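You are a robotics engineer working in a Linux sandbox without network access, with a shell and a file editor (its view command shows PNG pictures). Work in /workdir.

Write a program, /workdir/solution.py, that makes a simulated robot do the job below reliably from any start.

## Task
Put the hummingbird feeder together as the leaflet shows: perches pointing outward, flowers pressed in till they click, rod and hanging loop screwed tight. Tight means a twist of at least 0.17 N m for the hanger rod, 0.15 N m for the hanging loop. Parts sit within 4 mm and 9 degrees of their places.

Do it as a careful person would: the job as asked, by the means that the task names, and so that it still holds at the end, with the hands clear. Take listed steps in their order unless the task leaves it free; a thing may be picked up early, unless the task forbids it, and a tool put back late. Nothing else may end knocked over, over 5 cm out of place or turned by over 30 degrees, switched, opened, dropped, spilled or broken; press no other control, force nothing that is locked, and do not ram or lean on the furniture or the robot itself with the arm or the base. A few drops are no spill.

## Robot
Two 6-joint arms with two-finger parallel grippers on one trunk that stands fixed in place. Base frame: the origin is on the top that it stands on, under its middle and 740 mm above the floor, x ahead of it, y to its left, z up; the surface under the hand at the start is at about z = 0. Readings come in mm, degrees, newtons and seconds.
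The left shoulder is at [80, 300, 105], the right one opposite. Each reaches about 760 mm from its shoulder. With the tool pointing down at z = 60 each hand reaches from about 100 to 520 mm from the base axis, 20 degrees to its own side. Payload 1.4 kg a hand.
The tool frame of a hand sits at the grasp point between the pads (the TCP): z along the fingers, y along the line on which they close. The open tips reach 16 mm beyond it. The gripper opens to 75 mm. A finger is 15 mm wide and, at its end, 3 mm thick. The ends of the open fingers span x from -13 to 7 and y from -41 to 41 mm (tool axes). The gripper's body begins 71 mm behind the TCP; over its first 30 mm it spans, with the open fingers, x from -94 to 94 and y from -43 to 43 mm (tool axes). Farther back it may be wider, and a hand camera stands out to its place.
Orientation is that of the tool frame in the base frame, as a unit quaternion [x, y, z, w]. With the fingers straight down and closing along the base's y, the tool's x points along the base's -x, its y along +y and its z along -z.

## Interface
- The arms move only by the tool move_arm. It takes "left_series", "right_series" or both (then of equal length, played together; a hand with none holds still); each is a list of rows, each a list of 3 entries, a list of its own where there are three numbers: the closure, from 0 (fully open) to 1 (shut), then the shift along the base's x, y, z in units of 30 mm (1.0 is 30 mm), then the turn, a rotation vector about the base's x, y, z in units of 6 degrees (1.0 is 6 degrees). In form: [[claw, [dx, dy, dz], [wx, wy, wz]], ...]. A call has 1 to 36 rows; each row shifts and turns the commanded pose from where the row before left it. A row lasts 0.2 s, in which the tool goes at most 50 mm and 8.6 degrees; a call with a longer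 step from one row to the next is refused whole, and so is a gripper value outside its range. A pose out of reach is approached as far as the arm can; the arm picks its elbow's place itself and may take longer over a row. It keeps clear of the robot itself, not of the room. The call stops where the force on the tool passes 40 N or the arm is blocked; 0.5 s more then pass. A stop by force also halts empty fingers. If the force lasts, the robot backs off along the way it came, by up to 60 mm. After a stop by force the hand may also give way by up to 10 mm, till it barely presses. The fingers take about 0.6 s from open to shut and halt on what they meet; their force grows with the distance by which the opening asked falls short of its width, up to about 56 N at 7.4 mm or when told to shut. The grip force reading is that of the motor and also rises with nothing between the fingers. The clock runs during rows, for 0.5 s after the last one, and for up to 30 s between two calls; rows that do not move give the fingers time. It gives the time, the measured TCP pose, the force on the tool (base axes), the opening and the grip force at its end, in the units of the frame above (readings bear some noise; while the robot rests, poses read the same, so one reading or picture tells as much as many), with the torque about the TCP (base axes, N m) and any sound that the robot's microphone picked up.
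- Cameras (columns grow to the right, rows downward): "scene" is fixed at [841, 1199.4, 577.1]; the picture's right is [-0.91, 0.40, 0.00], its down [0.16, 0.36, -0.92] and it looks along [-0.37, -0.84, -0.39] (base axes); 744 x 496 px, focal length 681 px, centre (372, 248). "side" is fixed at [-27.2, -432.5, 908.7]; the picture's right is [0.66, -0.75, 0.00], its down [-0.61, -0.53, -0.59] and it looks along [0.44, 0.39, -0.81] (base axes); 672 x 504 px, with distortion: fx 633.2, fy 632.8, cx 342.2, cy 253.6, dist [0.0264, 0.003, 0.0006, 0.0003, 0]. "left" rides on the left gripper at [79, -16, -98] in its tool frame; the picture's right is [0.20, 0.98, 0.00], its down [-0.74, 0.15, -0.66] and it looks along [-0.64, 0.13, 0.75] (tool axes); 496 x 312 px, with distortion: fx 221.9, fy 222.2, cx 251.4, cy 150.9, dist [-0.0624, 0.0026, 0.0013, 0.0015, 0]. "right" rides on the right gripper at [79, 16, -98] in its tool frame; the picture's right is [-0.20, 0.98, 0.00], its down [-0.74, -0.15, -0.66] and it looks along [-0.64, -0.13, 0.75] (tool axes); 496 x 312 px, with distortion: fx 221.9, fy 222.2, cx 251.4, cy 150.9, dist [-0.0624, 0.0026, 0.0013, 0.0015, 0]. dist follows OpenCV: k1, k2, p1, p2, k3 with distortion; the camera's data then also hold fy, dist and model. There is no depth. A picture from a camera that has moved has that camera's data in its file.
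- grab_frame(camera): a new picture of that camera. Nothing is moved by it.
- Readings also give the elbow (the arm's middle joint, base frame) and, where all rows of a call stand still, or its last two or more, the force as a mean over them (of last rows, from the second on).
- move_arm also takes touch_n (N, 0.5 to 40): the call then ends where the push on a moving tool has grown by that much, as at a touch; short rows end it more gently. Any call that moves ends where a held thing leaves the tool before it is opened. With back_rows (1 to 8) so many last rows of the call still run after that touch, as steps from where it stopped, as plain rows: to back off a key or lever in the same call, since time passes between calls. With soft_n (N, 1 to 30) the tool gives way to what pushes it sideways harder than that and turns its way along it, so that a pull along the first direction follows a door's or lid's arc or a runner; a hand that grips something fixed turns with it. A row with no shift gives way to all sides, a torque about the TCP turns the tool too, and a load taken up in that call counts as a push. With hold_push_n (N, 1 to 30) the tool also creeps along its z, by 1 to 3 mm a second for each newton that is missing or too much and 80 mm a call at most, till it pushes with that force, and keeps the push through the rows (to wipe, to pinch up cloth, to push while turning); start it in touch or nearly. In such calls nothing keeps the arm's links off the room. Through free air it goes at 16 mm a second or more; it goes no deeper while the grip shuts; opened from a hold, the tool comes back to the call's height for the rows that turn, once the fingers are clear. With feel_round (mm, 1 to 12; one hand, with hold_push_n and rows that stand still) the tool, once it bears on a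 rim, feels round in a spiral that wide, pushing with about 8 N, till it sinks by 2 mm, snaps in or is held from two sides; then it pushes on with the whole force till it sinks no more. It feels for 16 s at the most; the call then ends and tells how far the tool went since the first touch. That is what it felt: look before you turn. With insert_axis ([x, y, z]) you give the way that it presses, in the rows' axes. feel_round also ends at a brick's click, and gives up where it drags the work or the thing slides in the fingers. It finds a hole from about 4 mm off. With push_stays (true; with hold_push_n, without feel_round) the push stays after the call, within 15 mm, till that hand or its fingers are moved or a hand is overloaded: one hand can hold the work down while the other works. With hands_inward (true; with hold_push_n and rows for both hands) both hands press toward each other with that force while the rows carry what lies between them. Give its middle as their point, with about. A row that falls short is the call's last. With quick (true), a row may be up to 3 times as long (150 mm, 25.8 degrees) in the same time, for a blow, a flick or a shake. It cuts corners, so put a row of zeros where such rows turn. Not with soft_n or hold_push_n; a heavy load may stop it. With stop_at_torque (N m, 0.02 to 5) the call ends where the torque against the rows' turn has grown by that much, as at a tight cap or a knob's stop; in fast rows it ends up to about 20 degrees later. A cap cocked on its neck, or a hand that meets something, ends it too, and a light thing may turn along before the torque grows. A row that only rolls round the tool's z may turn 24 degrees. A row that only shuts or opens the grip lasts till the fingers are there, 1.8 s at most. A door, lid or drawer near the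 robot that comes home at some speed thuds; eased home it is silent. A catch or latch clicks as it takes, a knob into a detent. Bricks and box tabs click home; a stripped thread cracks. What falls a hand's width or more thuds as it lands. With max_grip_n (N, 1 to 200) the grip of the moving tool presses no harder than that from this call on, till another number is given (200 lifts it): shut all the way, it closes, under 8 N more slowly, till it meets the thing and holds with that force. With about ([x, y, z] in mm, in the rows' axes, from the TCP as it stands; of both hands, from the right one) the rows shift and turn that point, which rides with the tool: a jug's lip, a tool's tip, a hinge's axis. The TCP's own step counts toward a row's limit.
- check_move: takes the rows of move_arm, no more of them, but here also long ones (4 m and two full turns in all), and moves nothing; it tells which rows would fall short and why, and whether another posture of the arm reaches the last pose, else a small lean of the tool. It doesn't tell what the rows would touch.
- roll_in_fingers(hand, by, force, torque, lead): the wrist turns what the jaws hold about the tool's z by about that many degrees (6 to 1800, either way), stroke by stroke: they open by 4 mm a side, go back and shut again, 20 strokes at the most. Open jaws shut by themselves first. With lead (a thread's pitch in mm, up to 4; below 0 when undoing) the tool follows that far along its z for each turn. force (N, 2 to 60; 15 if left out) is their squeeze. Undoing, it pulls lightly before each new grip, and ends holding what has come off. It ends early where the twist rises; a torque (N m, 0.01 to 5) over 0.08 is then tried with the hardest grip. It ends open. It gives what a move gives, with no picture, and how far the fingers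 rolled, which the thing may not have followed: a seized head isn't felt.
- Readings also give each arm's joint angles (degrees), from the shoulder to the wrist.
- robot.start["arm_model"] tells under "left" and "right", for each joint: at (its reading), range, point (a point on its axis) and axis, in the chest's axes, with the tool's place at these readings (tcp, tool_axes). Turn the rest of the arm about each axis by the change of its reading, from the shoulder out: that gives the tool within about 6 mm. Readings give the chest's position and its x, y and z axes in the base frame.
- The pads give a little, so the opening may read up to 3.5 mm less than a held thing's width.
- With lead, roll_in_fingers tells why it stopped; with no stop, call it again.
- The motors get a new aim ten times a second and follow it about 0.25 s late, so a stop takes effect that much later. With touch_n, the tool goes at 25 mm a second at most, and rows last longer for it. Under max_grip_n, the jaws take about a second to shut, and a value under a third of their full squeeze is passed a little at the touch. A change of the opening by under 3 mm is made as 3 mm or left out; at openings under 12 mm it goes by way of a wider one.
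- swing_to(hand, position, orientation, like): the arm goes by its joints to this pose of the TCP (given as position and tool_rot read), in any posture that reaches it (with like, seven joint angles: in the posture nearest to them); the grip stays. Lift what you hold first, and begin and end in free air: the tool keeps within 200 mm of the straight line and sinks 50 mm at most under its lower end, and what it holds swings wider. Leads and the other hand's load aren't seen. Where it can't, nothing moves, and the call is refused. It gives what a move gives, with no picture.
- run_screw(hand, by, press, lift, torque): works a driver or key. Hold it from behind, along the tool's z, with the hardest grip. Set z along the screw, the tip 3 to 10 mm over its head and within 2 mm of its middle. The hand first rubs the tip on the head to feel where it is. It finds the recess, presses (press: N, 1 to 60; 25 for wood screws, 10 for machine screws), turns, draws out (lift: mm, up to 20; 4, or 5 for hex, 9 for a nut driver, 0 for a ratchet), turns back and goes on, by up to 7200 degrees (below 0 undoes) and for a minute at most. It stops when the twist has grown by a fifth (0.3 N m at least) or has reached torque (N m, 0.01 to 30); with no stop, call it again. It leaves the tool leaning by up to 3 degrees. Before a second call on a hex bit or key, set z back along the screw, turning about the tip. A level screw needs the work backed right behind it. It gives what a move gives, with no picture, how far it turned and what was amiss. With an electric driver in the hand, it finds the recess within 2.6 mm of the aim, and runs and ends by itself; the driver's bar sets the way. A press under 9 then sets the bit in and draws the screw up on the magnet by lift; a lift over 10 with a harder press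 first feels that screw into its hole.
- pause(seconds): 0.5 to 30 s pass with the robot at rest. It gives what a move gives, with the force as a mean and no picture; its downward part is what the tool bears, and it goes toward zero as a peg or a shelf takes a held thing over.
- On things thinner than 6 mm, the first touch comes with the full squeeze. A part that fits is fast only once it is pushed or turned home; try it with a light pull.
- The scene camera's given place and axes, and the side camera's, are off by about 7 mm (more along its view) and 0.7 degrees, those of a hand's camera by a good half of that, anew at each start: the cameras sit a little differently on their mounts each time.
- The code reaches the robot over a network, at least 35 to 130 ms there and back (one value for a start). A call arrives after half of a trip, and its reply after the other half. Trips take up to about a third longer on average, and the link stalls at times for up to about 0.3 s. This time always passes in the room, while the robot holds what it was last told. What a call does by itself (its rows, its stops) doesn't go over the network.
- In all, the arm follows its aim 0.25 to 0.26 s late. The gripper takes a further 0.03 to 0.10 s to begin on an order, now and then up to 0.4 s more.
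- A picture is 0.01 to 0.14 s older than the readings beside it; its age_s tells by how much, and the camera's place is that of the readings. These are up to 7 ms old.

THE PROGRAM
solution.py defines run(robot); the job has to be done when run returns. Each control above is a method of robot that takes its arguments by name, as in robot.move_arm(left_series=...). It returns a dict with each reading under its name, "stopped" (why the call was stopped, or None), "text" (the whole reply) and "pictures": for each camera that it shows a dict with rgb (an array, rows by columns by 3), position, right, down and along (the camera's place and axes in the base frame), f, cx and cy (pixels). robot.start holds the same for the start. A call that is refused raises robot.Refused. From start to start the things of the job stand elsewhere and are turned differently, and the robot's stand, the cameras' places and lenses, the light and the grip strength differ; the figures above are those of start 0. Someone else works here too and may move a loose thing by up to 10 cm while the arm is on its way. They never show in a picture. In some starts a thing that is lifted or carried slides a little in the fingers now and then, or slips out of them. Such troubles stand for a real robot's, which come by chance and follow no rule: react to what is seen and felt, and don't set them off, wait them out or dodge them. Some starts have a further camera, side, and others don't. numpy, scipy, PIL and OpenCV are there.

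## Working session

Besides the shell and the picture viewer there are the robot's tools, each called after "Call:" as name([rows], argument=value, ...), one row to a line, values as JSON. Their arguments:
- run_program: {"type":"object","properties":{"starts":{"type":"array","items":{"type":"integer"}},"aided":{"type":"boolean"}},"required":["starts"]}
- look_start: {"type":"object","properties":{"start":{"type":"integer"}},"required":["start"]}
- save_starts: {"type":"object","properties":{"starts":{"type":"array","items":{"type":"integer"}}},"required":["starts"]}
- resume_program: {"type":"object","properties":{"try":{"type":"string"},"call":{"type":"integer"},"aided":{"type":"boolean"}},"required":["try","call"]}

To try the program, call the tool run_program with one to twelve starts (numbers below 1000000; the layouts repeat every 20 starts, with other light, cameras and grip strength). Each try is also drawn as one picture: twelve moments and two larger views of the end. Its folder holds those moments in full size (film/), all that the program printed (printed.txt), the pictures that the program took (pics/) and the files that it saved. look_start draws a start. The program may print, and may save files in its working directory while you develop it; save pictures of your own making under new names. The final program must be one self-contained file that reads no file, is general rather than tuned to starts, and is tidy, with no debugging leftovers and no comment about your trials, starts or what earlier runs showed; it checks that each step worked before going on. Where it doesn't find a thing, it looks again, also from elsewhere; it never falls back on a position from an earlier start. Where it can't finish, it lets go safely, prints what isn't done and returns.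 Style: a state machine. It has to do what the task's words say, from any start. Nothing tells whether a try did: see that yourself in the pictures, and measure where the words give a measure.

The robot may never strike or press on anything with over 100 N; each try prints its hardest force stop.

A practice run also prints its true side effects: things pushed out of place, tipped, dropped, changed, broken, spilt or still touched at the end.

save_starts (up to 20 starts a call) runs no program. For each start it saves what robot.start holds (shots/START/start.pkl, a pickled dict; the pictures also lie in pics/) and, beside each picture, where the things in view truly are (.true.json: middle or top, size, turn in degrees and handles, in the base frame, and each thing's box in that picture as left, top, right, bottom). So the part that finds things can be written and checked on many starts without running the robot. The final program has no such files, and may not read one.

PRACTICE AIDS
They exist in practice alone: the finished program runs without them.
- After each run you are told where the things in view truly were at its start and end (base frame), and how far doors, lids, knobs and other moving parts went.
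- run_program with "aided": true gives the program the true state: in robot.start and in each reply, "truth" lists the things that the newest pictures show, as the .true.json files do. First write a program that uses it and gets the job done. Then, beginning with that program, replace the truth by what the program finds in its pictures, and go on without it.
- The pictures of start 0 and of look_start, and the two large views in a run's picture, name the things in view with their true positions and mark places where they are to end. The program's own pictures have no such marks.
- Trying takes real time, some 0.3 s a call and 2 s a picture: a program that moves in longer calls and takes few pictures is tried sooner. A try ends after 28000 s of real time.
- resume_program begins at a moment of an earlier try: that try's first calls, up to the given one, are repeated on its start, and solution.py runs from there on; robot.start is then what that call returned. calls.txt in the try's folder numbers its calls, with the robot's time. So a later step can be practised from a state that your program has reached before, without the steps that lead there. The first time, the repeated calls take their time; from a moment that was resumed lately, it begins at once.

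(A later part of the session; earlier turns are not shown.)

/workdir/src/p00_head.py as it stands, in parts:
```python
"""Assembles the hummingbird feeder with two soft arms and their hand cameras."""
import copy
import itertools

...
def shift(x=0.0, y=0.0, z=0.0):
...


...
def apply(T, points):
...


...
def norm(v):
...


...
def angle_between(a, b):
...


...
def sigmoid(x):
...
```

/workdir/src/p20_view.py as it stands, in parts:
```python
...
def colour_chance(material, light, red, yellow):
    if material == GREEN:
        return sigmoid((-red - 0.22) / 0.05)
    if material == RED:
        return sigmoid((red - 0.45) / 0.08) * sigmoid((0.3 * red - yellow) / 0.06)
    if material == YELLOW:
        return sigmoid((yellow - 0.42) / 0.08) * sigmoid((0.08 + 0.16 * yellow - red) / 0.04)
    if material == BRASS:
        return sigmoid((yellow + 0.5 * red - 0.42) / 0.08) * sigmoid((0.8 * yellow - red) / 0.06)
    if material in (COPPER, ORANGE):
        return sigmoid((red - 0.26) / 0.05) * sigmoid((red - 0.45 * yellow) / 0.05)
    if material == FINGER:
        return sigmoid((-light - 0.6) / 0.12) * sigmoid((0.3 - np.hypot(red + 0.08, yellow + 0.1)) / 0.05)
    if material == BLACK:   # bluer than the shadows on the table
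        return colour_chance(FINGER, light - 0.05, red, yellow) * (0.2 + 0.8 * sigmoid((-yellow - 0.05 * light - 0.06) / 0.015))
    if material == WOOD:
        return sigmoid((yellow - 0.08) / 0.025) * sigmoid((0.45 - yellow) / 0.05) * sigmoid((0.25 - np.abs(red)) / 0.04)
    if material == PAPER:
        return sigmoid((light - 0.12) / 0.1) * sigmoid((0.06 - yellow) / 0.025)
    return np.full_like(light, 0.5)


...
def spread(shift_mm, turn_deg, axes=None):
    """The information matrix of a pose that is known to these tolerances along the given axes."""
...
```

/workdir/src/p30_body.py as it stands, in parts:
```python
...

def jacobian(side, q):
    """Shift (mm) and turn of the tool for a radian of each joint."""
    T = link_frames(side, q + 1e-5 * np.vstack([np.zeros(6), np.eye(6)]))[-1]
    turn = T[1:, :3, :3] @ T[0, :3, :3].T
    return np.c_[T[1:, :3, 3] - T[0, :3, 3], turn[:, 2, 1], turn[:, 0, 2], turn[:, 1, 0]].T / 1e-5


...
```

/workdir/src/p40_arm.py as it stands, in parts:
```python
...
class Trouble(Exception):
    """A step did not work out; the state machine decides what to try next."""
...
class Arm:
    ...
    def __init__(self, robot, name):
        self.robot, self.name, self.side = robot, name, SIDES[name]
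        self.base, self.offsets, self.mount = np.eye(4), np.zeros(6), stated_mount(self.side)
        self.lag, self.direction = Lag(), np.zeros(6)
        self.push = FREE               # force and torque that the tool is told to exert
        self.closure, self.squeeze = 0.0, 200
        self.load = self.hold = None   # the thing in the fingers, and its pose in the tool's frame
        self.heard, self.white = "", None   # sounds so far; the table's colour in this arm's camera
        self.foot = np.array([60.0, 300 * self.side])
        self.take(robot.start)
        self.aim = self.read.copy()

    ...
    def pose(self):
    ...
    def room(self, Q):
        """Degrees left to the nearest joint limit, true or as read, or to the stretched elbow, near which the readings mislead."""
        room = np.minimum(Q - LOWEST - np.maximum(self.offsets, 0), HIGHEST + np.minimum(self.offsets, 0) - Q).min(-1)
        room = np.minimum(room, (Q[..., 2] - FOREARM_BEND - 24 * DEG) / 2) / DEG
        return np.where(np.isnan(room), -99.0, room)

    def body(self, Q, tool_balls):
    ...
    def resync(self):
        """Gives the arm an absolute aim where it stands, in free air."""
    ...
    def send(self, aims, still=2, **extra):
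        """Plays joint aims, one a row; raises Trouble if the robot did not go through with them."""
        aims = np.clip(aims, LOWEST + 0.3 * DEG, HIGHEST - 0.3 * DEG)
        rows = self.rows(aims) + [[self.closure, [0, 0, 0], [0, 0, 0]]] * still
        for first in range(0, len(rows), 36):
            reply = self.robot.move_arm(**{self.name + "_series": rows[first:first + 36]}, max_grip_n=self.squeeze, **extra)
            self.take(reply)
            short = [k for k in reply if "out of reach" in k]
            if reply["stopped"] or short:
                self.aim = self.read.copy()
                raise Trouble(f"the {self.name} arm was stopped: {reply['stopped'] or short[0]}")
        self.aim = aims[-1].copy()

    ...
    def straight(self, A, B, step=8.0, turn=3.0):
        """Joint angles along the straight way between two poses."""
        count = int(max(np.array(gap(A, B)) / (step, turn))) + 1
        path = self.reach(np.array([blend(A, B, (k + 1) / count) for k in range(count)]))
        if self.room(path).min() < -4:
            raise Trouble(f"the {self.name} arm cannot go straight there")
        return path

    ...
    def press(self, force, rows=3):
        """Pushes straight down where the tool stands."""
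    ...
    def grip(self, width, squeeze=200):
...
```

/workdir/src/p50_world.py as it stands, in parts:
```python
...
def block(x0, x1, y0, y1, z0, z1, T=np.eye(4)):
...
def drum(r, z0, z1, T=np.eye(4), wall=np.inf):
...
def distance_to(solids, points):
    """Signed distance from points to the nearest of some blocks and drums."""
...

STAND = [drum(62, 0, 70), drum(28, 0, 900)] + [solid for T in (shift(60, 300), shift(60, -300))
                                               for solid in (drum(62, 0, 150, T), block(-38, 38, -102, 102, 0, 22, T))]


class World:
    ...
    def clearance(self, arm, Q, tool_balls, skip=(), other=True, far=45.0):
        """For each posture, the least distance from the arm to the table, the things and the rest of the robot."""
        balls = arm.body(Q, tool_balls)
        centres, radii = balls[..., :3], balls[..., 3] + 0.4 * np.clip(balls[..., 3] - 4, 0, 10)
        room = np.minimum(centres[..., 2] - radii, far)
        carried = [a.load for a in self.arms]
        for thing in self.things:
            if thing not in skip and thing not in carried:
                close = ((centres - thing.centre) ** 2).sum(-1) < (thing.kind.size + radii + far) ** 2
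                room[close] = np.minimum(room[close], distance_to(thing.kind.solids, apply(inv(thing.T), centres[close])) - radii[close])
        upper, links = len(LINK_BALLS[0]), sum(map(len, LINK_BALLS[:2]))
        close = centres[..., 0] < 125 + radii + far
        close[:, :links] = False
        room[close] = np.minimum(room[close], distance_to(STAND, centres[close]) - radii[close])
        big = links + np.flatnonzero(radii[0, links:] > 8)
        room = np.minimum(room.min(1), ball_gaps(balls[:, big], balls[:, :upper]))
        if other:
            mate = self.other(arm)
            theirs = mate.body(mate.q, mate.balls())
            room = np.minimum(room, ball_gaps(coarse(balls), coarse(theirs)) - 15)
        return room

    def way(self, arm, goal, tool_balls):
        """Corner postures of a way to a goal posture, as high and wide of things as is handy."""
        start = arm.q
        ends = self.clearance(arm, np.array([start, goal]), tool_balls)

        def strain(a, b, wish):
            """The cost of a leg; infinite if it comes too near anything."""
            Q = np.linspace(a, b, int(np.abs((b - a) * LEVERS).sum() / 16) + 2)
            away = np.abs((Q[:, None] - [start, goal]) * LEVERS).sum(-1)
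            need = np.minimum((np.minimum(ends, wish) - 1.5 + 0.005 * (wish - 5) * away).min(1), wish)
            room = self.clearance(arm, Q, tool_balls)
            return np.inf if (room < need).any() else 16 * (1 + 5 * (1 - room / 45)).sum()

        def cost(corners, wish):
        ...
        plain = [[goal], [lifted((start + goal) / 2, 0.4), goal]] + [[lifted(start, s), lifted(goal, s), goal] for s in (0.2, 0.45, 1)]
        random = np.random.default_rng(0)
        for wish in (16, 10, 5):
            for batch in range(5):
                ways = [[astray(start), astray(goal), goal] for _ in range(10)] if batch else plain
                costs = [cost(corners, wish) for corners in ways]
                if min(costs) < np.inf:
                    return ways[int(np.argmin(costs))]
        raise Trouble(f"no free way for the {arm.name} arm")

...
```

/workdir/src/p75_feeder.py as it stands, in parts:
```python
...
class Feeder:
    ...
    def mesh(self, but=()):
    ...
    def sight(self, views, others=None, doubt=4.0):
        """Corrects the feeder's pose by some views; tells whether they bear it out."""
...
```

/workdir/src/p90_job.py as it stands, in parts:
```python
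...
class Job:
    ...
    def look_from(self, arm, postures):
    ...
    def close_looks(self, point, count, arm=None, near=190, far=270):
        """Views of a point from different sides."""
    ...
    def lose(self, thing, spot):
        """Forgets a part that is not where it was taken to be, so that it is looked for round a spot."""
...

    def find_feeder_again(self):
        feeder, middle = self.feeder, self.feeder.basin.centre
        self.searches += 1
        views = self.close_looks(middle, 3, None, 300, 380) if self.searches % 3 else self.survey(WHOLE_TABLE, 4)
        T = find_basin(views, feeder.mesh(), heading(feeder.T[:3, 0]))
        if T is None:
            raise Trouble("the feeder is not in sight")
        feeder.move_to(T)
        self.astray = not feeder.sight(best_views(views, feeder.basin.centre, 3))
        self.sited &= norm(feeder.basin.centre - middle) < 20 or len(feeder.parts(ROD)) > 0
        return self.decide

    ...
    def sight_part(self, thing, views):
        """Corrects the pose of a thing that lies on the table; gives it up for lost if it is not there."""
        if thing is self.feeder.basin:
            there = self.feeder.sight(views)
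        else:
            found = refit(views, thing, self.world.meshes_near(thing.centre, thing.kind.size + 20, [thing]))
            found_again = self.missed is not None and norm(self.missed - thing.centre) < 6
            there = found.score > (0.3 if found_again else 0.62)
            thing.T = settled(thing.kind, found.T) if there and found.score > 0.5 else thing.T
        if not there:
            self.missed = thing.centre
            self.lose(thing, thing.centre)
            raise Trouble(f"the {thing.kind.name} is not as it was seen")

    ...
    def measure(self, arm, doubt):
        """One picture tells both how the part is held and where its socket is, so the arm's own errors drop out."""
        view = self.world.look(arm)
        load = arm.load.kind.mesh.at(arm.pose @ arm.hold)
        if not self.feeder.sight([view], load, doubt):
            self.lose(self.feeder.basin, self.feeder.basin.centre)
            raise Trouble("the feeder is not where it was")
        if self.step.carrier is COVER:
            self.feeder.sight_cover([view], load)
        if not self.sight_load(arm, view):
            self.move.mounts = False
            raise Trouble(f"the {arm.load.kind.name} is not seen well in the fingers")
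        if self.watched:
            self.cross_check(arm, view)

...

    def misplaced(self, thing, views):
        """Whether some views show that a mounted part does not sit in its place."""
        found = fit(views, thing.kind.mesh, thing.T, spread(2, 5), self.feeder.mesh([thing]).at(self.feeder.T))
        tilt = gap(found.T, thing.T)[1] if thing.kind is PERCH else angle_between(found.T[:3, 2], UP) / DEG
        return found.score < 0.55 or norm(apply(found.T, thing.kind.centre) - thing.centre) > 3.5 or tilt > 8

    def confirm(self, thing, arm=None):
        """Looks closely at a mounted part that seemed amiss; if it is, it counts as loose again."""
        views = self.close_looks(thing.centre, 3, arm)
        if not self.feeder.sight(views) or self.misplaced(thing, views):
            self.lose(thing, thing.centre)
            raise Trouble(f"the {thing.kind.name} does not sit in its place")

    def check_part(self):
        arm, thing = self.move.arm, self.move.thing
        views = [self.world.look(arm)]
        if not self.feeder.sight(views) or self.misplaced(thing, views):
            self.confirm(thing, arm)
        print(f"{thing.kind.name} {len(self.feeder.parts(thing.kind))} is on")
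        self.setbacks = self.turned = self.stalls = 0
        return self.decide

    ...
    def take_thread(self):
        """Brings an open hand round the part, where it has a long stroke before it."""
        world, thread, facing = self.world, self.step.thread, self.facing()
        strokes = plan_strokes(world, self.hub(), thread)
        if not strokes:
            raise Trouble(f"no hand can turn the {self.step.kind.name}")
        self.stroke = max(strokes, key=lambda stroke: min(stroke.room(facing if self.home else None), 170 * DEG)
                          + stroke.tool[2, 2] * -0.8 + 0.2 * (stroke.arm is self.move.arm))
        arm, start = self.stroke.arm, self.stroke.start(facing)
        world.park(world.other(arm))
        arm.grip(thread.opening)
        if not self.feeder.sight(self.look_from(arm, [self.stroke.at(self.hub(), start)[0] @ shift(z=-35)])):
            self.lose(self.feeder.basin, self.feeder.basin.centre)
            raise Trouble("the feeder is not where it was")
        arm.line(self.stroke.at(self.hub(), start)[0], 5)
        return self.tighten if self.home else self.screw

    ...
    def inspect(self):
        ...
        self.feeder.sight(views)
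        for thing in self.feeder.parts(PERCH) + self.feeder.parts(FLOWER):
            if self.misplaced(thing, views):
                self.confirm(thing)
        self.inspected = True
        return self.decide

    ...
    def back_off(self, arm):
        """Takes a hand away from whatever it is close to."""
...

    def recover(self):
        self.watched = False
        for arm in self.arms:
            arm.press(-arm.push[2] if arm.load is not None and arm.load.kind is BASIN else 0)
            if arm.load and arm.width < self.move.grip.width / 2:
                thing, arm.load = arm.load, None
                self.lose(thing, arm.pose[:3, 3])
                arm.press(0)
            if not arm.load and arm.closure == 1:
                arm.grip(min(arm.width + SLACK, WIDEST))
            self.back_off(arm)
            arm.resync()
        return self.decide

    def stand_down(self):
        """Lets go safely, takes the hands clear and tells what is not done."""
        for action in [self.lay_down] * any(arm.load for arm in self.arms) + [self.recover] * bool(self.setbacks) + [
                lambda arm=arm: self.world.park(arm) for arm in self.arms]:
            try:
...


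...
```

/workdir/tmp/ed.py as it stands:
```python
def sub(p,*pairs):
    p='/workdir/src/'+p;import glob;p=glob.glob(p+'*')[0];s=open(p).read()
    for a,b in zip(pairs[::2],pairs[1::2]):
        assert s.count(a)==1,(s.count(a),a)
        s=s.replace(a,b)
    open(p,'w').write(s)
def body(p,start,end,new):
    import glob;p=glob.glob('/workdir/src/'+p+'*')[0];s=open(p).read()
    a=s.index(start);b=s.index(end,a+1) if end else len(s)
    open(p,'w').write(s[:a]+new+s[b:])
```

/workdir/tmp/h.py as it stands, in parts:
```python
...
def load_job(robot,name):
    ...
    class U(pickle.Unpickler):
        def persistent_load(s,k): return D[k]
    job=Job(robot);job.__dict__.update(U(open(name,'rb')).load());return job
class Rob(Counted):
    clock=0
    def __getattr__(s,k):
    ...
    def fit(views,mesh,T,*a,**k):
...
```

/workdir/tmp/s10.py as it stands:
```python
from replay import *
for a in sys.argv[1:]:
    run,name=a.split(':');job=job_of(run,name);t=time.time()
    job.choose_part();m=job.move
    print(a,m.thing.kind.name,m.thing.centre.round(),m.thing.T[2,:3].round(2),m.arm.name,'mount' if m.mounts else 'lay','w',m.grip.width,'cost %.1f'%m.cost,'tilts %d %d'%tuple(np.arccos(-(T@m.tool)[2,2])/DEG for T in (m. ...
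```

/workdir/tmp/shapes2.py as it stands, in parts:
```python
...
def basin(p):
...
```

```bash
cd /workdir/tmp && cp -r ../src src_bak_052 && python - <<'E'
from ed import *
sub('p00','import copy\n','import contextlib\nimport copy\n')
sub('p20','''    if material in (COPPER, ORANGE):
        return sigmoid((red - 0.26) / 0.05) * sigmoid((red - 0.45 * yellow) / 0.05)
''','''    if material == ORANGE:
        return sigmoid((red - 0.26) / 0.05) * sigmoid((red - 0.45 * yellow) / 0.05)
    if material == COPPER:   # paler where it shines
        reddish = sigmoid((red + 0.2 * np.clip(light + 0.7, 0, 0.7) - 0.26) / 0.04)
        return reddish * sigmoid((red - 0.45 * yellow) / 0.04) * sigmoid((yellow - 0.2 * red) / 0.04)
''')
sub('p40','''        self.foot = np.array([60.0, 300 * self.side])
''','''        self.foot = np.array([60.0, 300 * self.side])
        self.shunned = []              # postures that the arm has failed to get to
''','''        """Degrees left to the nearest joint limit, true or as read, or to the stretched elbow, near which the readings mislead."""
        room = np.minimum(Q - LOWEST - np.maximum(self.offsets, 0), HIGHEST + np.minimum(self.offsets, 0) - Q).min(-1)
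        room = np.minimum(room, (Q[..., 2] - FOREARM_BEND - 24 * DEG) / 2) / DEG
        return np.where(np.isnan(room), -99.0, room)
''','''        """Degrees left to the nearest joint limit, to the stretched elbow, to the wrist over the foot, or to a shunned posture."""
        room = np.minimum(Q - LOWEST - np.maximum(self.offsets, 0), HIGHEST + np.minimum(self.offsets, 0) - Q).min(-1)
        room = np.minimum(room, (Q[..., 2] - FOREARM_BEND - 24 * DEG) / 2) / DEG
        room = np.minimum(room, (wrist_radius(Q) - 45) / 3)
        for q in self.shunned[-6:]:
            room = np.minimum(room, 0.35 * np.linalg.norm(Q - q, axis=-1) / DEG - 1)
        return np.where(np.isnan(room), -99.0, room)
''','''            if reply["stopped"] or short:
                self.aim = self.read.copy()
''','''            if reply["stopped"] or short:
                self.aim = self.read.copy()
                self.shunned += [self.q] * bool(short)
''','''        if self.room(path).min() < -4:
''','''        if self.room(path).min() < -4:
            self.shunned.append(self.q)
''')
sub('p30','''def jacobian(side, q):''','''def wrist_radius(Q):
    """How far out from the arm's foot the wrist's end is."""
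    b, c, d = Q[..., 1], Q[..., 2], Q[..., 3]
    return 20 + 264 * np.sin(b) + FOREARM * np.sin(b + c - FOREARM_BEND) + 74 * np.sin(b + c + d)


def jacobian(side, q):''')
sub('p50','''STAND = [drum(62, 0, 70), drum(28, 0, 900)] + [solid for T in (shift(60, 300), shift(60, -300))
                                               for solid in (drum(62, 0, 150, T), block(-38, 38, -102, 102, 0, 22, T))]
''','''TRUNK = [drum(62, 0, 70), drum(44, 0, 900)]
FEET = [solid for T in (shift(60, 300), shift(60, -300)) for solid in (drum(62, 0, 150, T), block(-38, 38, -102, 102, 0, 22, T))]
STAND = TRUNK + FEET
''','''        close[:, :links] = False
        room[close] = np.minimum(room[close], distance_to(STAND, centres[close]) - radii[close])
''','''        room[close] = np.minimum(room[close], distance_to(TRUNK, centres[close]) - radii[close])
        close[:, :links] = False
        room[close] = np.minimum(room[close], distance_to(FEET, centres[close]) - radii[close] - 4 * (radii[close] > 8))
''','''        ends = self.clearance(arm, np.array([start, goal]), tool_balls)
''','''        ends = self.clearance(arm, np.array([start, goal]), tool_balls)
        least = min(arm.room(start), arm.room(goal), 0) - 1.5
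''','''            return np.inf if (room < need).any() else''','''            return np.inf if (room < need).any() or arm.room(Q).min() < least else''',
'''        raise Trouble(f"no free way for the {arm.name} arm")''','''        arm.shunned.append(goal)
        raise Trouble(f"no free way for the {arm.name} arm")''')
body('p90','    def misplaced(self','    def check_part(','''    def sight_mounted(self, thing, views):
        """Fits a mounted part afresh; gives the fit, and whether that is in its place."""
        found = fit(views, thing.kind.mesh, thing.T, spread(2, 5), self.feeder.mesh([thing]).at(self.feeder.T))
        tilt = gap(found.T, thing.T)[1] if thing.kind is PERCH else angle_between(found.T[:3, 2], UP) / DEG
        return found, norm(apply(found.T, thing.kind.centre) - thing.centre) < 3.5 and tilt < 8

    def confirm(self, thing, views, arm=None):
        """Makes sure that a mounted part sits in its place, by a closer look if need be. If it does not, it counts as loose again."""
        found, seated = self.sight_mounted(thing, views)
        if seated and found.score > 0.55:
            return
        views = self.close_looks(thing.centre, 3, arm)
        self.sight_feeder(views)
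        found, seated = self.sight_mounted(thing, views)
        if seated and found.score > 0.35:
            return
        if found.score > 0.55:
            thing.T, thing.place, thing.tight = found.T, None, False
        else:
            self.lose(thing, thing.centre)
        raise Trouble(f"the {thing.kind.name} does not sit in its place")

''')
sub('p90','''        if not self.feeder.sight(views) or self.misplaced(thing, views):
            self.confirm(thing, arm)
''','''        self.feeder.sight(views)
        self.confirm(thing, views, arm)
''','''            if self.misplaced(thing, views):
                self.confirm(thing)
''','''            self.confirm(thing, views)
''','''        if not self.feeder.sight([view], load, doubt):
            self.lose(self.feeder.basin, self.feeder.basin.centre)
            raise Trouble("the feeder is not where it was")
''','''        self.sight_feeder([view], load, doubt)
''','''        if not self.feeder.sight(self.look_from(arm, [self.stroke.at(self.hub(), start)[0] @ shift(z=-35)])):
            self.lose(self.feeder.basin, self.feeder.basin.centre)
            raise Trouble("the feeder is not where it was")
''','''        self.sight_feeder(self.look_from(arm, [self.stroke.at(self.hub(), start)[0] @ shift(z=-35)]))
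''','''    def find_feeder_again(self):''','''    def sight_feeder(self, views, others=None, doubt=4.0):
        if not self.feeder.sight(views, others, doubt):
            self.lose(self.feeder.basin, self.feeder.basin.centre)
            raise Trouble("the feeder is not where it was")

    def find_feeder_again(self):''')
body('p90','    def recover(self):','    def stand_down(','''    def recover(self):
        """Stops pushing, notes what has been dropped, and brings the hands into free air."""
        self.watched = False
        for arm in self.arms:
            if arm.load and arm.width < self.move.grip.width / 2:
                thing, arm.load = arm.load, None
                self.lose(thing, arm.pose[:3, 3])
            with contextlib.suppress(Trouble):
                arm.press(-BASIN_WEIGHT * (arm.load is not None and arm.load.kind is BASIN))
            with contextlib.suppress(Trouble):
                if not arm.load and arm.closure == 1:
                    arm.grip(min(arm.width + SLACK, WIDEST))
                self.back_off(arm)
            arm.resync()
        return self.decide

''')
E
cat dev.py xlib.py | head -80; grep -n "misplaced" ../src/*.py h.py
```

```text
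import sys,glob,pickle,time,json,os
sys.path.insert(0,'/workdir/tmp')
for _f in sorted(glob.glob('/workdir/src/p[0-9][0-9]_*.py')): exec(compile(open(_f).read(),_f,'exec'))
from mont import mont
np.set_printoptions(precision=2,suppress=True,linewidth=200)
def overlay(view,items,half=None,size=380,gam=0.7,centre=None,others=None):
    """items: list of (mesh,T)"""
    outs=[Outline(view,m,T,others,500) for m,T in items]
    px=np.vstack([o.pixel for o in outs])
    if centre is None: centre=(px.min(0)+px.max(0))/2 if len(px) else view.centre
    if half is None: half=(px.max(0)-px.min(0)).max()/2+8 if len(px) else 100
    s=size/2/half
    M=np.array([[s,0,(half-centre[0])*s],[0,s,(half-centre[1])*s]],float)
    im=cv2.warpAffine(np.ascontiguousarray(view.rgb[:,:,::-1]),M,(size,size),flags=cv2.INTER_CUBIC)
    im=(255*(np.clip(im,0,255)/255.)**gam).astype(np.uint8)
    for o in outs:
        for p,b in zip(o.pixel,o.border()):
            q=(p-centre+half)*s
            cv2.circle(im,(int(q[0]*16),int(q[1]*16)),14,(255,0,255) if b else (255,255,0),-1,cv2.LINE_AA,4)
    return im
def label(im,t):
    cv2.putText(im,str(t),(3,14),0,0.5,(0,0,0),3);cv2.putText(im,str(t),(3,14),0,0.5,(255,255,255),1);return im
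# experiment helpers (aided)
from dev import *
from lay import layout
KN={'feeder basin':BASIN,'feeder cover':COVER,'feeding flower':FLOWER,'bird perch':PERCH,'ant moat':MOAT,'hanger rod':ROD,'hanging loop':LOOP}
TC={'basin':(0,0,34),'cover':(0,0,10),'flower':(0,0,10.5),'perch':(14.5,0,15.5),'moat':(0,0,10),'rod':(0,0,53.5),'loop':(0,0,25.5)}
LEAF=Kind('leaflet',box(-210,210,-96,96,0,265,WOOD),[block(-225,225,-12,40,0,330,pose(rx(-36*DEG),(0,-100,0)))])
def tpose(t):
    k=KN[t['name']];R=rz(t['yaw']*DEG)@(ry if k is not LOOP else rx)(t['tilt']*DEG)
    return pose(R,np.array(t['centre'])-R@TC[k.name])
def truth_world(arms,things):
    W=World(arms)
    for t in things:
        if t['name'] in KN: W.things.append(Thing(KN[t['name']],tpose(t)))
        elif t['name']=='leaflet': W.things.append(Thing(LEAF,pose(rz(t['yaw']*DEG),t['centre'][:2]+[0])))
    return W
def do_calib(W,n=8):
    basin=W.all(BASIN)[0];S=[];F={}
    for arm in W.arms: arm.resync()
    for arm in W.arms: W.park(arm)
    for arm in W.arms:
        Q=vantages(W,arm,basin.centre,200,340,1500,40)
        vs=[]
        for q in varied(Q,arm.q,n):
            W.go(arm,q);v=arm.picture();vs.append(v)
            f=fit([v],BASIN.mesh,best_shift(v,BASIN.mesh,basin.T,36),spread(25,8),reach=16,most=400)
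            if f.score>.55: S.append(Sighting(v,basin,f))
        F[arm]=fit_fingers(arm,vs);W.park(arm)
    m=calibrate(W.arms,S,F)
    print('cal',basin.T[:2,3],round(heading(basin.T[:3,0])/DEG,1),np.round(m,1))
    for a in W.arms: print(a.name,a.offsets/DEG,a.base[:3,3],rotvec(a.base[:3,:3])/DEG,a.mount[:3,3]-stated_mount(a.side)[:3,3],round(F[a].score,2))
def save_state(W,name):
    pickle.dump(([{k:(v.__dict__ if k=='lag' else v) for k,v in a.__dict__.items() if k not in('robot','reply','load')} for a in W.arms],[(t.kind.name,t.T,t.place) for t in W.things],[W.things.index(a.load) if a.load else None for a in W.arms]),open(f'/workdir/tmp/st_{name}.pkl','wb'))
def load_state(robot,name):
    A,T,L=pickle.load(open(f'/workdir/tmp/st_{name}.pkl','rb'));arms=[Arm(robot,'left'),Arm(robot,'right')];W=World(arms)
    K={k.name:k for k in list(KN.values())+[LEAF]}
    for n,t,p in T: W.things.append(Thing(K[n],t));W.things[-1].place=p
    for a,d,l in zip(arms,A,L): lag=d.pop('lag',{});a.__dict__.update(d);a.lag.__dict__.update(lag);a.load=None if l is None else W.things[l]
    return W
class Counted:
    def __init__(s,robot): s.r=robot;s.n=0;s.start=robot.start;s.Refused=robot.Refused;s.last=robot.start
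    def __getattr__(s,k):
        def f(**a):
            s.n+=1;s.last=getattr(s.r,k)(**a)
            for key,val in s.last.items():
                if key not in s.start and key not in('stopped','text') and 'mean force' not in key and 'joints allow' not in key and key not in('heard','taken') and k!='check_move': print('KEY',key,str(val)[:150])
            for w in ('click','crack','thud'):
                if w in s.last.get('text',''): t=s.last['text'];i=t.index(w);print('TEXT',repr(t[max(0,i-60):i+60]))
            return s.last
        return f
def pinches(centre,closing,depth,step=10):
    out=[]
    for y in (np.array(closing,float),-np.array(closing,float)):
        z0=unit(np.cross(y,np.cross(-UP,y))) if abs(y[2])<.9 else X_AXIS
        for a in range(0,360,step):
            z=rotation(y*a*DEG)@z0
            out.append(pose(np.c_[np.cross(y,z),y,z],centre)@shift(1+(9-depth)*.4,0,-depth))
    return np.array(out)
def rate(W,arm,tools,width,lift=35,skip=(),other=False):
```

```bash
cd /workdir/tmp && python - <<'E'
from ed import *
sub('p40','self.shunned += [self.q] * bool(short)','self.shunned += [self.q, aims[-1]] * bool(short)')
import re
s=open('h.py').read()
s=s.replace("job=Job(robot);job.__dict__.update(U(open(name,'rb')).load());return job","job=Job(robot);job.__dict__.update(U(open(name,'rb')).load())\n    for a in job.arms: a.__dict__.setdefault('shunned',[])\n    return job")
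open('h.py','w').write(s)
E
ls ../runs/052_start21/st | grep choose_part | sort -n | tr '\n' ' '; python s10.py 052_start36:179_choose_part; python brief.py 052_start21 | cut -c1-200
```

```text
161_choose_part.pkl 194_choose_part.pkl 219_choose_part.pkl 252_choose_part.pkl 276_choose_part.pkl 302_choose_part.pkl 331_choose_part.pkl 364_choose_part.pkl 472_choose_part.pkl 495_choose_part.pkl 537_choose_part.pkl 568_choose_part.pkl 745_choose_part.pkl 776_choose_part.pkl 789_choose_part.pkl 818_choose_part.pkl 052_start36:179_choose_part perch [107. 152.   5.] [-0.6  0.   0.8] left mount w 13.3 cost 3.2 tilts 14 22 to [298. -77.  10.] up [ 0.01 -0.01  1.  ] q [-102.  -18.  145.   58.   12.   69.] 0.1s
== 052_start21
 S S S S S
138 basin r lay w14 c3.4 t14/14:
161 perch r mount w13.3 c2.2 t21/14: Lhh[11.6] p3=2.6
194 perch l mount w13.3 c2.4 t21/15: Lhh[10.5] p3=1.7
219 perch l mount w13.3 c3.0 t15/22: Lhhh[12.2] p3=3.8
252 perch l lay w13.3 c5.3 t14/14: S
276 perch r mount w13.3 c2.2 t21/14: Lh[10.5] p3=1.2
302 cover r mount w33.5 c1.0 t7/7: Lhhh[9.5] p3=1.5
331 flower l mount w30 c1.7 t17/22: Lh[2.7] p3=1.7 p9=1.5 p16=2.2h <snap> P10
364 flower l mount w30 c2.6 t14/14: Lhh[4.0] p3=4.7 p9=4.8 p16=5.4 !!(the left arm was stopped: left hand out of reach, approached as far as the arm can @391) R !!(the left arm was stopped: left hand 
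472 flower l mount w30 c1.3 t7/7: Lh[4.3] p3=1.9 p9=1.7 <snap> p16=0.7
495 flower l mount w30 c2.7 t22/22: Lh[9.4]h[6.0] p3=1.6 p9=2.1 p16=1.4h <snap> P10
537 flower r mount w30 c3.4 t22/22: Lhh[4.4] p3=2.8 p9=1.3 <snap> p16=0.0
568 rod r mount w5.5 c1.9 t22/22: Lh[0.9] p3=0.6 Tssssssssssssssssssssssssssss| 182:0.00 176:0.04 148:0.32 {rod-basin 206 loop-rod 332 basin 90}
745 moat r mount w49.4 c2.0 t22/22: LWh[25.8] p3=-0.2
776 loop r lay w19.7 c15.4 t34/45: !!(the right arm was stopped: right hand out of reach, approached as far as the arm can @780) R
789 loop r lay w19.7 c16.5 t5/9: S S
818 loop l mount w19.7 c7.9 t43/60: LWh[7.5]h[5.0]~-0.0 p3=0.3 Tsssssss| T 83:-0.01 77:0.04| {rod-basin 190 loop-rod 127 basin 90} I end call 964 t 2186 cpu 117 wall 2074 mem 634
```

Call:
run_program(starts=[36,42,63,21,77,98], aided=true)

```text
start 36: the program ran to its end; ended at 1905 s after 907 calls; force stops 0; side effects: none; picture: runs/053_start36/film.png
truly, at the start (base frame, mm): feeder basin middle [416.0, 5.0, 34.0], turned -117.0 degrees; feeder cover middle [307.0, -334.0, 10.0], turned -125.0 degrees; bird perch middle [431.0, 509.0, 6.0], turned -116.0 degrees; bird perch middle [222.0, -10.0, 6.0], turned -18.0 degrees; bird perch middle [106.0, 150.0, 6.0], turned -172.0 degrees; bird perch middle [312.0, 430.0, 6.0], turned -72.0 degrees; ant moat middle [550.0, -387.0, 10.0], turned -75.0 degrees; feeding flower middle [351.0, 142.0, 10.0], turned -17.0 degrees; feeding flower middle [219.0, 134.0, 11.0], turned -156.0 degrees; feeding flower middle [254.0, 337.0, 11.0], turned 70.0 degrees; feeding flower middle [511.0, 370.0, 11.0], turned -69.0 degrees; hanger rod middle [470.0, -210.0, 66.0], turned -90.0 degrees; hanging loop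 middle [564.0, -284.0, 8.0], turned 76.0 degrees; leaflet middle [660.0, -22.0, 133.0], turned -90.0 degrees
truly, at the end (base frame, mm): feeder basin middle [340.0, 0.0, 34.0], turned -119.0 degrees; feeder cover middle [340.0, 0.0, 44.0], turned -29.0 degrees; bird perch middle [253.0, 49.0, 24.0], turned 151.0 degrees; bird perch middle [428.0, -48.0, 24.0], turned -29.0 degrees; bird perch middle [292.0, -87.0, 24.0], turned -119.0 degrees; bird perch middle [389.0, 88.0, 24.0], turned 61.0 degrees; ant moat middle [340.0, 0.0, 139.0], turned -55.0 degrees; feeding flower middle [384.0, -24.0, 40.0], turned -13.0 degrees; feeding flower middle [296.0, 24.0, 40.0], turned -158.0 degrees; feeding flower middle [364.0, 44.0, 40.0], turned 58.0 degrees; feeding flower middle [316.0, -43.0, 40.0], turned -129.0 degrees; hanger rod middle [340.0, 0.0, 107.0], turned -99.0 degrees; hanging loop middle [340.0, 0.0, 174.0], turned -153.0 degrees
perch 1 is on
perch 2 is on
perch 3 is on
perch 4 is on
cover 1 is on
flower 1 is on
grasp: the flower is not as it was seen
flower 2 is on
flower 3 is on
flower 4 is on
rod 1 is on
tighten: the rod is not tight yet
tighten: the rod is not tight yet
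rod is tight, at about 0.50 N m
moat 1 is on
line_up: the left arm was stopped: stopped in row 7 (left hand): the held thing left the tool; the commanded pose is now the measured one
loop 1 is on
loop is tight, at about 0.36 N m
the feeder is together

start 42: the program ran to its end; ended at 1602 s after 737 calls; force stops 0; side effects: none; picture: runs/053_start42/film.png
truly, at the start (base frame, mm): feeder basin middle [208.0, -33.0, 34.0], turned 5.0 degrees; feeder cover middle [218.0, -325.0, 10.0], turned 163.0 degrees; bird perch middle [119.0, 124.0, 6.0], turned -77.0 degrees; bird perch middle [386.0, 364.0, 15.0], turned -78.0 degrees; bird perch middle [213.0, 309.0, 6.0], turned 79.0 degrees; bird perch middle [241.0, 408.0, 6.0], turned -162.0 degrees; ant moat middle [457.0, -468.0, 10.0], turned -112.0 degrees; feeding flower middle [459.0, 81.0, 11.0], turned -107.0 degrees; feeding flower middle [428.0, 306.0, 11.0], turned -18.0 degrees; feeding flower middle [424.0, -9.0, 11.0], turned -142.0 degrees; feeding flower middle [437.0, -87.0, 11.0], turned -159.0 degrees; hanger rod middle [420.0, -260.0, 66.0], turned -90.0 degrees; hanging loop middle [354.0, -272.0, 8.0], turned -83.0 degrees; leaflet middle [626.0, -65.0, 133.0], turned -88.0 degrees
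truly, at the end (base frame, mm): feeder basin middle [258.0, -19.0, 34.0], turned 34.0 degrees; feeder cover middle [259.0, -19.0, 44.0], turned -145.0 degrees; bird perch middle [315.0, -102.0, 24.0], turned -56.0 degrees; bird perch middle [202.0, 64.0, 24.0], turned 124.0 degrees; bird perch middle [342.0, 37.0, 24.0], turned 34.0 degrees; bird perch middle [175.0, -75.0, 24.0], turned -146.0 degrees; ant moat middle [258.0, -20.0, 139.0], turned -53.0 degrees; feeding flower middle [300.0, 9.0, 40.0], turned -140.0 degrees; feeding flower middle [230.0, 22.0, 40.0], turned -40.0 degrees; feeding flower middle [218.0, -48.0, 40.0], turned -125.0 degrees; feeding flower middle [287.0, -60.0, 40.0], turned -153.0 degrees; hanger rod middle [258.0, -19.0, 107.0], turned -81.0 degrees; hanging loop middle [258.0, -19.0, 174.0], turned 173.0 degrees
perch 1 is on
perch 2 is on
perch 3 is on
perch 4 is on
cover 1 is on
flower 1 is on
flower 2 is on
flower 3 is on
flower 4 is on
approach: the rod is not as it was seen
rod 1 is on
rod is tight, at about 0.36 N m
moat 1 is on
loop 1 is on
loop is tight, at about 0.40 N m
the feeder is together

start 63: the program ran to its end; ended at 1721 s after 857 calls; force stops 0; side effects: none; picture: runs/053_start63/film.png
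truly, at the start (base frame, mm): feeder basin middle [417.0, -127.0, 34.0], turned 173.0 degrees; feeder cover middle [297.0, -401.0, 10.0], turned 176.0 degrees; bird perch middle [156.0, 252.0, 6.0], turned -139.0 degrees; bird perch middle [172.0, 192.0, 6.0], turned 65.0 degrees; bird perch middle [333.0, 72.0, 14.0], turned -18.0 degrees; bird perch middle [224.0, -67.0, 6.0], turned 135.0 degrees; ant moat middle [529.0, -478.0, 10.0], turned 34.0 degrees; feeding flower middle [475.0, 303.0, 11.0], turned -72.0 degrees; feeding flower middle [465.0, 161.0, 11.0], turned 39.0 degrees; feeding flower middle [463.0, 59.0, 11.0], turned 14.0 degrees; feeding flower middle [217.0, 37.0, 11.0], turned -5.0 degrees; hanger rod middle [470.0, -310.0, 66.0], turned -90.0 degrees; hanging loop middle [248.0, -168.0, 8.0], turned -12.0 degrees; leaflet middle [669.0, -3.0, 133.0], turned -94.0 degrees
truly, at the end (base frame, mm): feeder basin middle [337.0, -38.0, 34.0], turned 127.0 degrees; feeder cover middle [337.0, -38.0, 44.0], turned -143.0 degrees; bird perch middle [398.0, -118.0, 24.0], turned -53.0 degrees; bird perch middle [417.0, 22.0, 24.0], turned 37.0 degrees; bird perch middle [277.0, 42.0, 24.0], turned 127.0 degrees; bird perch middle [257.0, -99.0, 24.0], turned -143.0 degrees; ant moat middle [338.0, -39.0, 139.0], turned 82.0 degrees; feeding flower middle [377.0, -8.0, 40.0], turned -80.0 degrees; feeding flower middle [297.0, -68.0, 40.0], turned 37.0 degrees; feeding flower middle [367.0, -78.0, 40.0], turned 8.0 degrees; feeding flower middle [307.0, 2.0, 40.0], turned -8.0 degrees; hanger rod middle [337.0, -38.0, 107.0], turned -81.0 degrees; hanging loop middle [338.0, -38.0, 174.0], turned 27.0 degrees
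perch 1 is on
perch 2 is on
lay_down: the left arm was stopped: stopped in row 6 (left hand): the held thing left the tool; the commanded pose is now the measured one
perch 3 is on
perch 4 is on
cover 1 is on
flower 1 is on
flower 2 is on
grasp: the flower is not as it was seen
flower 3 is on
flower 4 is on
rod 1 is on
rod is tight, at about 0.50 N m
moat 1 is on
loop 1 is on
loop is tight, at about 0.36 N m
the feeder is together

start 21: the program ran to its end; ended at 1985 s after 887 calls; force stops 0; side effects: none; picture: runs/053_start21/film.png
truly, at the start (base frame, mm): feeder basin middle [325.0, -72.0, 34.0], turned 67.0 degrees; feeder cover middle [203.0, -449.0, 10.0], turned -150.0 degrees; bird perch middle [228.0, 289.0, 6.0], turned -80.0 degrees; bird perch middle [274.0, 398.0, 6.0], turned 45.0 degrees; bird perch middle [522.0, 197.0, 6.0], turned 1.0 degrees; bird perch middle [163.0, 100.0, 6.0], turned -171.0 degrees; ant moat middle [451.0, -491.0, 10.0], turned 80.0 degrees; feeding flower middle [529.0, 104.0, 11.0], turned 122.0 degrees; feeding flower middle [305.0, 122.0, 10.0], turned 5.0 degrees; feeding flower middle [528.0, -77.0, 11.0], turned -158.0 degrees; feeding flower middle [433.0, 323.0, 10.0], turned 93.0 degrees; hanger rod middle [470.0, -310.0, 66.0], turned -90.0 degrees; hanging loop middle [235.0, -253.0, 8.0], turned -92.0 degrees; leaflet middle [666.0, -94.0, 133.0], turned -92.0 degrees
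truly, at the end (base frame, mm): feeder basin middle [248.0, -27.0, 34.0], turned 96.0 degrees; feeder cover middle [248.0, -27.0, 44.0], turned -84.0 degrees; bird perch middle [348.0, -16.0, 24.0], turned 6.0 degrees; bird perch middle [148.0, -38.0, 24.0], turned -174.0 degrees; bird perch middle [237.0, 72.0, 24.0], turned 96.0 degrees; bird perch middle [259.0, -127.0, 24.0], turned -84.0 degrees; ant moat middle [249.0, -27.0, 139.0], turned 163.0 degrees; feeding flower middle [253.0, -77.0, 40.0], turned 90.0 degrees; feeding flower middle [243.0, 23.0, 40.0], turned 68.0 degrees; feeding flower middle [297.0, -22.0, 40.0], turned -153.0 degrees; feeding flower middle [198.0, -32.0, 40.0], turned 27.0 degrees; hanger rod middle [248.0, -27.0, 107.0], turned -59.0 degrees; hanging loop middle [247.0, -27.0, 174.0], turned 174.0 degrees
perch 1 is on
perch 2 is on
perch 3 is on
perch 4 is on
cover 1 is on
flower 1 is on
flower 2 is on
flower 3 is on
flower 4 is on
rod 1 is on
tighten: the rod is not tight yet
rod is tight, at about 0.26 N m
moat 1 is on
loop 1 is on
loop is tight, at about 0.32 N m
the feeder is together

start 77: the program ran to its end; ended at 1764 s after 856 calls; force stops 0; side effects: none; picture: runs/053_start77/film.png
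truly, at the start (base frame, mm): feeder basin middle [228.0, 67.0, 34.0], turned -31.0 degrees; feeder cover middle [226.0, -208.0, 10.0], turned -29.0 degrees; bird perch middle [416.0, 149.0, 6.0], turned -20.0 degrees; bird perch middle [286.0, 257.0, 19.0], turned 16.0 degrees; bird perch middle [431.0, 286.0, 6.0], turned -13.0 degrees; bird perch middle [407.0, 486.0, 6.0], turned -21.0 degrees; ant moat middle [307.0, -384.0, 10.0], turned 141.0 degrees; feeding flower middle [487.0, 289.0, 11.0], turned -54.0 degrees; feeding flower middle [267.0, 372.0, 10.0], turned 63.0 degrees; feeding flower middle [416.0, 9.0, 11.0], turned 167.0 degrees; feeding flower middle [218.0, 346.0, 11.0], turned 162.0 degrees; hanger rod middle [420.0, -210.0, 66.0], turned -90.0 degrees; hanging loop middle [467.0, -399.0, 8.0], turned -20.0 degrees; leaflet middle [604.0, -73.0, 133.0], turned -96.0 degrees
truly, at the end (base frame, mm): feeder basin middle [252.0, 21.0, 34.0], turned -62.0 degrees; feeder cover middle [252.0, 22.0, 44.0], turned -61.0 degrees; bird perch middle [204.0, 110.0, 24.0], turned 118.0 degrees; bird perch middle [340.0, 69.0, 24.0], turned 28.0 degrees; bird perch middle [163.0, -26.0, 24.0], turned -152.0 degrees; bird perch middle [299.0, -67.0, 24.0], turned -62.0 degrees; ant moat middle [252.0, 21.0, 139.0], turned -105.0 degrees; feeding flower middle [295.0, 46.0, 40.0], turned -58.0 degrees; feeding flower middle [276.0, -22.0, 40.0], turned 120.0 degrees; feeding flower middle [208.0, -3.0, 40.0], turned 144.0 degrees; feeding flower middle [227.0, 65.0, 40.0], turned 145.0 degrees; hanger rod middle [252.0, 21.0, 107.0], turned -83.0 degrees; hanging loop middle [251.0, 21.0, 174.0], turned -167.0 degrees
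perch 1 is on
perch 2 is on
perch 3 is on
perch 4 is on
cover 1 is on
flower 1 is on
flower 2 is on
grasp: the left arm was stopped: stopped in row 7 (left hand): the held thing left the tool; the commanded pose is now the measured one
flower 3 is on
flower 4 is on
rod 1 is on
tighten: the rod is not tight yet
tighten: the rod is not tight yet
tighten: the rod is not tight yet
tighten: the rod is not tight yet
tighten: the rod is not tight yet
tighten: the rod is not tight yet
tighten: the rod is not tight yet
rod is tight, at about 0.22 N m
moat 1 is on
loop 1 is on
loop is tight, at about 0.36 N m
the feeder is together

start 98: the program ran to its end; ended at 1903 s after 864 calls; force stops 0; side effects: none; picture: runs/053_start98/film.png
truly, at the start (base frame, mm): feeder basin middle [381.0, -61.0, 34.0], turned -13.0 degrees; feeder cover middle [232.0, -403.0, 10.0], turned 19.0 degrees; bird perch middle [205.0, 286.0, 6.0], turned -45.0 degrees; bird perch middle [496.0, 338.0, 6.0], turned -138.0 degrees; bird perch middle [412.0, 350.0, 6.0], turned -39.0 degrees; bird perch middle [565.0, 201.0, 6.0], turned 44.0 degrees; ant moat middle [329.0, -227.0, 10.0], turned -139.0 degrees; feeding flower middle [297.0, 185.0, 11.0], turned 80.0 degrees; feeding flower middle [465.0, 268.0, 11.0], turned -76.0 degrees; feeding flower middle [281.0, 94.0, 11.0], turned -1.0 degrees; feeding flower middle [490.0, 113.0, 11.0], turned 47.0 degrees; hanger rod middle [470.0, -310.0, 66.0], turned -90.0 degrees; hanging loop middle [556.0, -391.0, 8.0], turned 50.0 degrees; leaflet middle [609.0, -86.0, 133.0], turned -89.0 degrees
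truly, at the end (base frame, mm): feeder basin middle [243.0, -32.0, 34.0], turned 15.0 degrees; feeder cover middle [243.0, -33.0, 44.0], turned 105.0 degrees; bird perch middle [340.0, -7.0, 24.0], turned 15.0 degrees; bird perch middle [146.0, -58.0, 24.0], turned -165.0 degrees; bird perch middle [268.0, -129.0, 24.0], turned -75.0 degrees; bird perch middle [218.0, 65.0, 24.0], turned 105.0 degrees; ant moat middle [242.0, -32.0, 139.0], turned -154.0 degrees; feeding flower middle [230.0, 15.0, 40.0], turned 73.0 degrees; feeding flower middle [291.0, -20.0, 40.0], turned -86.0 degrees; feeding flower middle [195.0, -46.0, 40.0], turned 1.0 degrees; feeding flower middle [256.0, -81.0, 40.0], turned 151.0 degrees; hanger rod middle [243.0, -32.0, 107.0], turned -73.0 degrees; hanging loop middle [243.0, -33.0, 174.0], turned -84.0 degrees
perch 1 is on
perch 2 is on
perch 3 is on
perch 4 is on
choose_part: there is no way to take the cover
cover 1 is on
flower 1 is on
flower 2 is on
flower 3 is on
flower 4 is on
rod 1 is on
tighten: the rod is not tight yet
rod is tight, at about 0.48 N m
moat 1 is on
loop 1 is on
loop is tight, at about 0.36 N m
the feeder is together
```

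```bash
cd /workdir/tmp && python brief.py 053_start36 053_start77 053_start98 053_start21 053_start63 053_start42 | grep -E "^==|rod |loop |cover " | cut -c1-1200
```

```text
== 053_start36
219 cover r mount w33.5 c1.2 t14/15: Lh[8.3] p3=1.8
399 rod r mount w5.5 c2.1 t22/22: Lhh[1.9] p3=1.6 Tsssssssssssssssssssssssssssssssssssssssssssss| 171:-0.03 166:0.03 138:0.27 !!(the rod is not tight yet @666) R T 170:0.02 164:0.04 136:0.24 !!(the rod is not tight yet @683) R T 170:0.01 164:0.06| {rod-basin 34 loop-rod 160 basin -118}
749 loop r lay w19.7 c16.0 t20/19: S
773 loop l mount w19.7 c7.2 t41/60: L !!(the left arm was stopped: stopped in row 7 (left hand): the held thing left the tool; the  @785) R S
798 loop r mount w19.7 c7.6 t42/60: L S
822 loop r mount w19.7 c7.9 t43/60: LWh[-0.1] p3=0.8 Tsssssss| 78:-0.02 73:0.06| {rod-basin 20 loop-rod 306 basin -119} I end call 907 t 1905 cpu 63 wall 2132 mem 484
== 053_start77
251 cover r mount w33.5 c1.1 t14/14: Lh[10.8] p3=1.0
417 rod r mount w5.5 c1.7 t22/22: Lh[1.0] p3=1.6 Tssssssssssssssssssssssssssssss| 72:-0.03 67:0.05 37:0.22 !!(the rod is not tight yet @597) R T 70:0.00 64:0.03 35:0.18 !!(the rod is not tight yet @614) R T 70:-0.03 64:0.02 35:0.20 !!(the rod is not tight yet @631) R T 70:-0.04 64:0.02 35:0.21 !!(the rod is not tight yet @648) R T 70:0.01 64:0.04 35:0.23 !!(the rod is not tight yet @665) R T 70:-0.03 64:0.05 35:0.22 !!(the rod is not tight yet @682) R T 70:-0.03 64:0.03 35:0.27 !!(the rod is not tight yet @699) R T 70:-0.05 64:0.03 35:0.28 {rod-basin 347 loop-rod 55 basin -62}
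760 loop r mount w19.7 c7.5 t42/60:
764 loop r mount w19.7 c8.7 t40/60: LWh[3.0] p3=1.7 Tsssssss| T 45:-0.03 39:0.04| {rod-basin 339 loop-rod 276 basin -62} I end call 856 t 1764 cpu 62 wall 1974 mem 483
== 053_start98
210 perch r mount w13.3 c2.1 t22/15: Lhhh[15.1]~15.1h[11.4] p3=1.8 !!(there is no way to take the cover @256) R S
266 cover r mount w33.5 c1.0 t7/7: Lhhh[11.9] p3=1.7
481 rod r mount w5.5 c1.9 t22/22: Lh[1.3] p3=1.7 Tss|ss|s|s| 16:-0.02 11:0.03 -19:0.08 !!(the rod is not tight yet @540) R Tssssssssssssssssssssss| 17:-0.05 11:0.05 -16:0.54 {rod-basin 282 loop-rod 113 basin 15}
703 loop r lay w19.7 c39.3 t21/19: S
729 loop l mount w19.7 c9.1 t43/60: LWhh[7.7]hh[7.8]hh[7.8]hh[2.4] p3=-0.0 Tsssssss| -42:-0.05 -47:0.02| {rod-basin 272 loop-rod 349 basin 15} I end call 864 t 1903 cpu 76 wall 2054 mem 483
== 053_start21
326 cover r mount w33.5 c1.0 t7/7: Lh[10.8] p3=2.1
495 rod r mount w5.5 c1.9 t22/22: Lhh[8.3]h[1.2] p3=1.5 Tssssssssssssssssssssssssssss| 181:-0.03 176:0.01 147:0.25 !!(the rod is not tight yet @673) R T 180:0.04 174:0.06 145:0.32 {rod-basin 211 loop-rod 320 basin 97}
729 loop r lay w19.7 c15.6 t9/7: S S S
788 loop r mount w19.7 c7.4 t42/60: LWh[3.1] p3=3.4~2.9 Tsssssss| T 19:-0.02 14:0.05 -7:0.38 {rod-basin 205 loop-rod 233 basin 96} I end call 887 t 1985 cpu 104 wall 2081 mem 564
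== 053_start63
272 cover r mount w33.5 c1.2 t14/14: Lh[12.3] p3=1.2
416 rod r mount w5.5 c2.1 t22/22: Lhh[1.8] p3=1.9 Tsssssssssssssssssssssssssssssssssssssssssssssssss| 165:-0.02 161:0.04| {rod-basin 164 loop-rod 56 basin 128}
735 loop r mount w19.7 c7.0 t40/60: LWhh[7.3]hhh[7.0]hh[1.2] p3=1.4 Tsssssss| 72:-0.03 67:0.05| {rod-basin 152 loop-rod 108 basin 127} I end call 857 t 1721 cpu 75 wall 1940 mem 531
== 053_start42
266 cover r mount w33.5 c1.1 t7/7: Lh[11.2] p3=2.0
401 rod r mount w5.5 c1.7 t22/22: !!(the rod is not as it was seen @401) R S
415 rod r mount w5.5 c1.7 t22/22: Lh[1.5] p3=-0.3 Tsssssssssssssssssssssssssssssss| 181:-0.06 176:0.03 148:0.42 {rod-basin 251 loop-rod 351 basin 35}
643 loop r mount w19.7 c7.1 t41/60:
648 loop r mount w19.7 c7.2 t41/60: LWh[-0.6] p3=0.1 Tsssssss| T 22:0.00 17:0.03 -8:0.46 {rod-basin 245 loop-rod 254 basin 34} I end call 737 t 1602 cpu 79 wall 1738 mem 586
```

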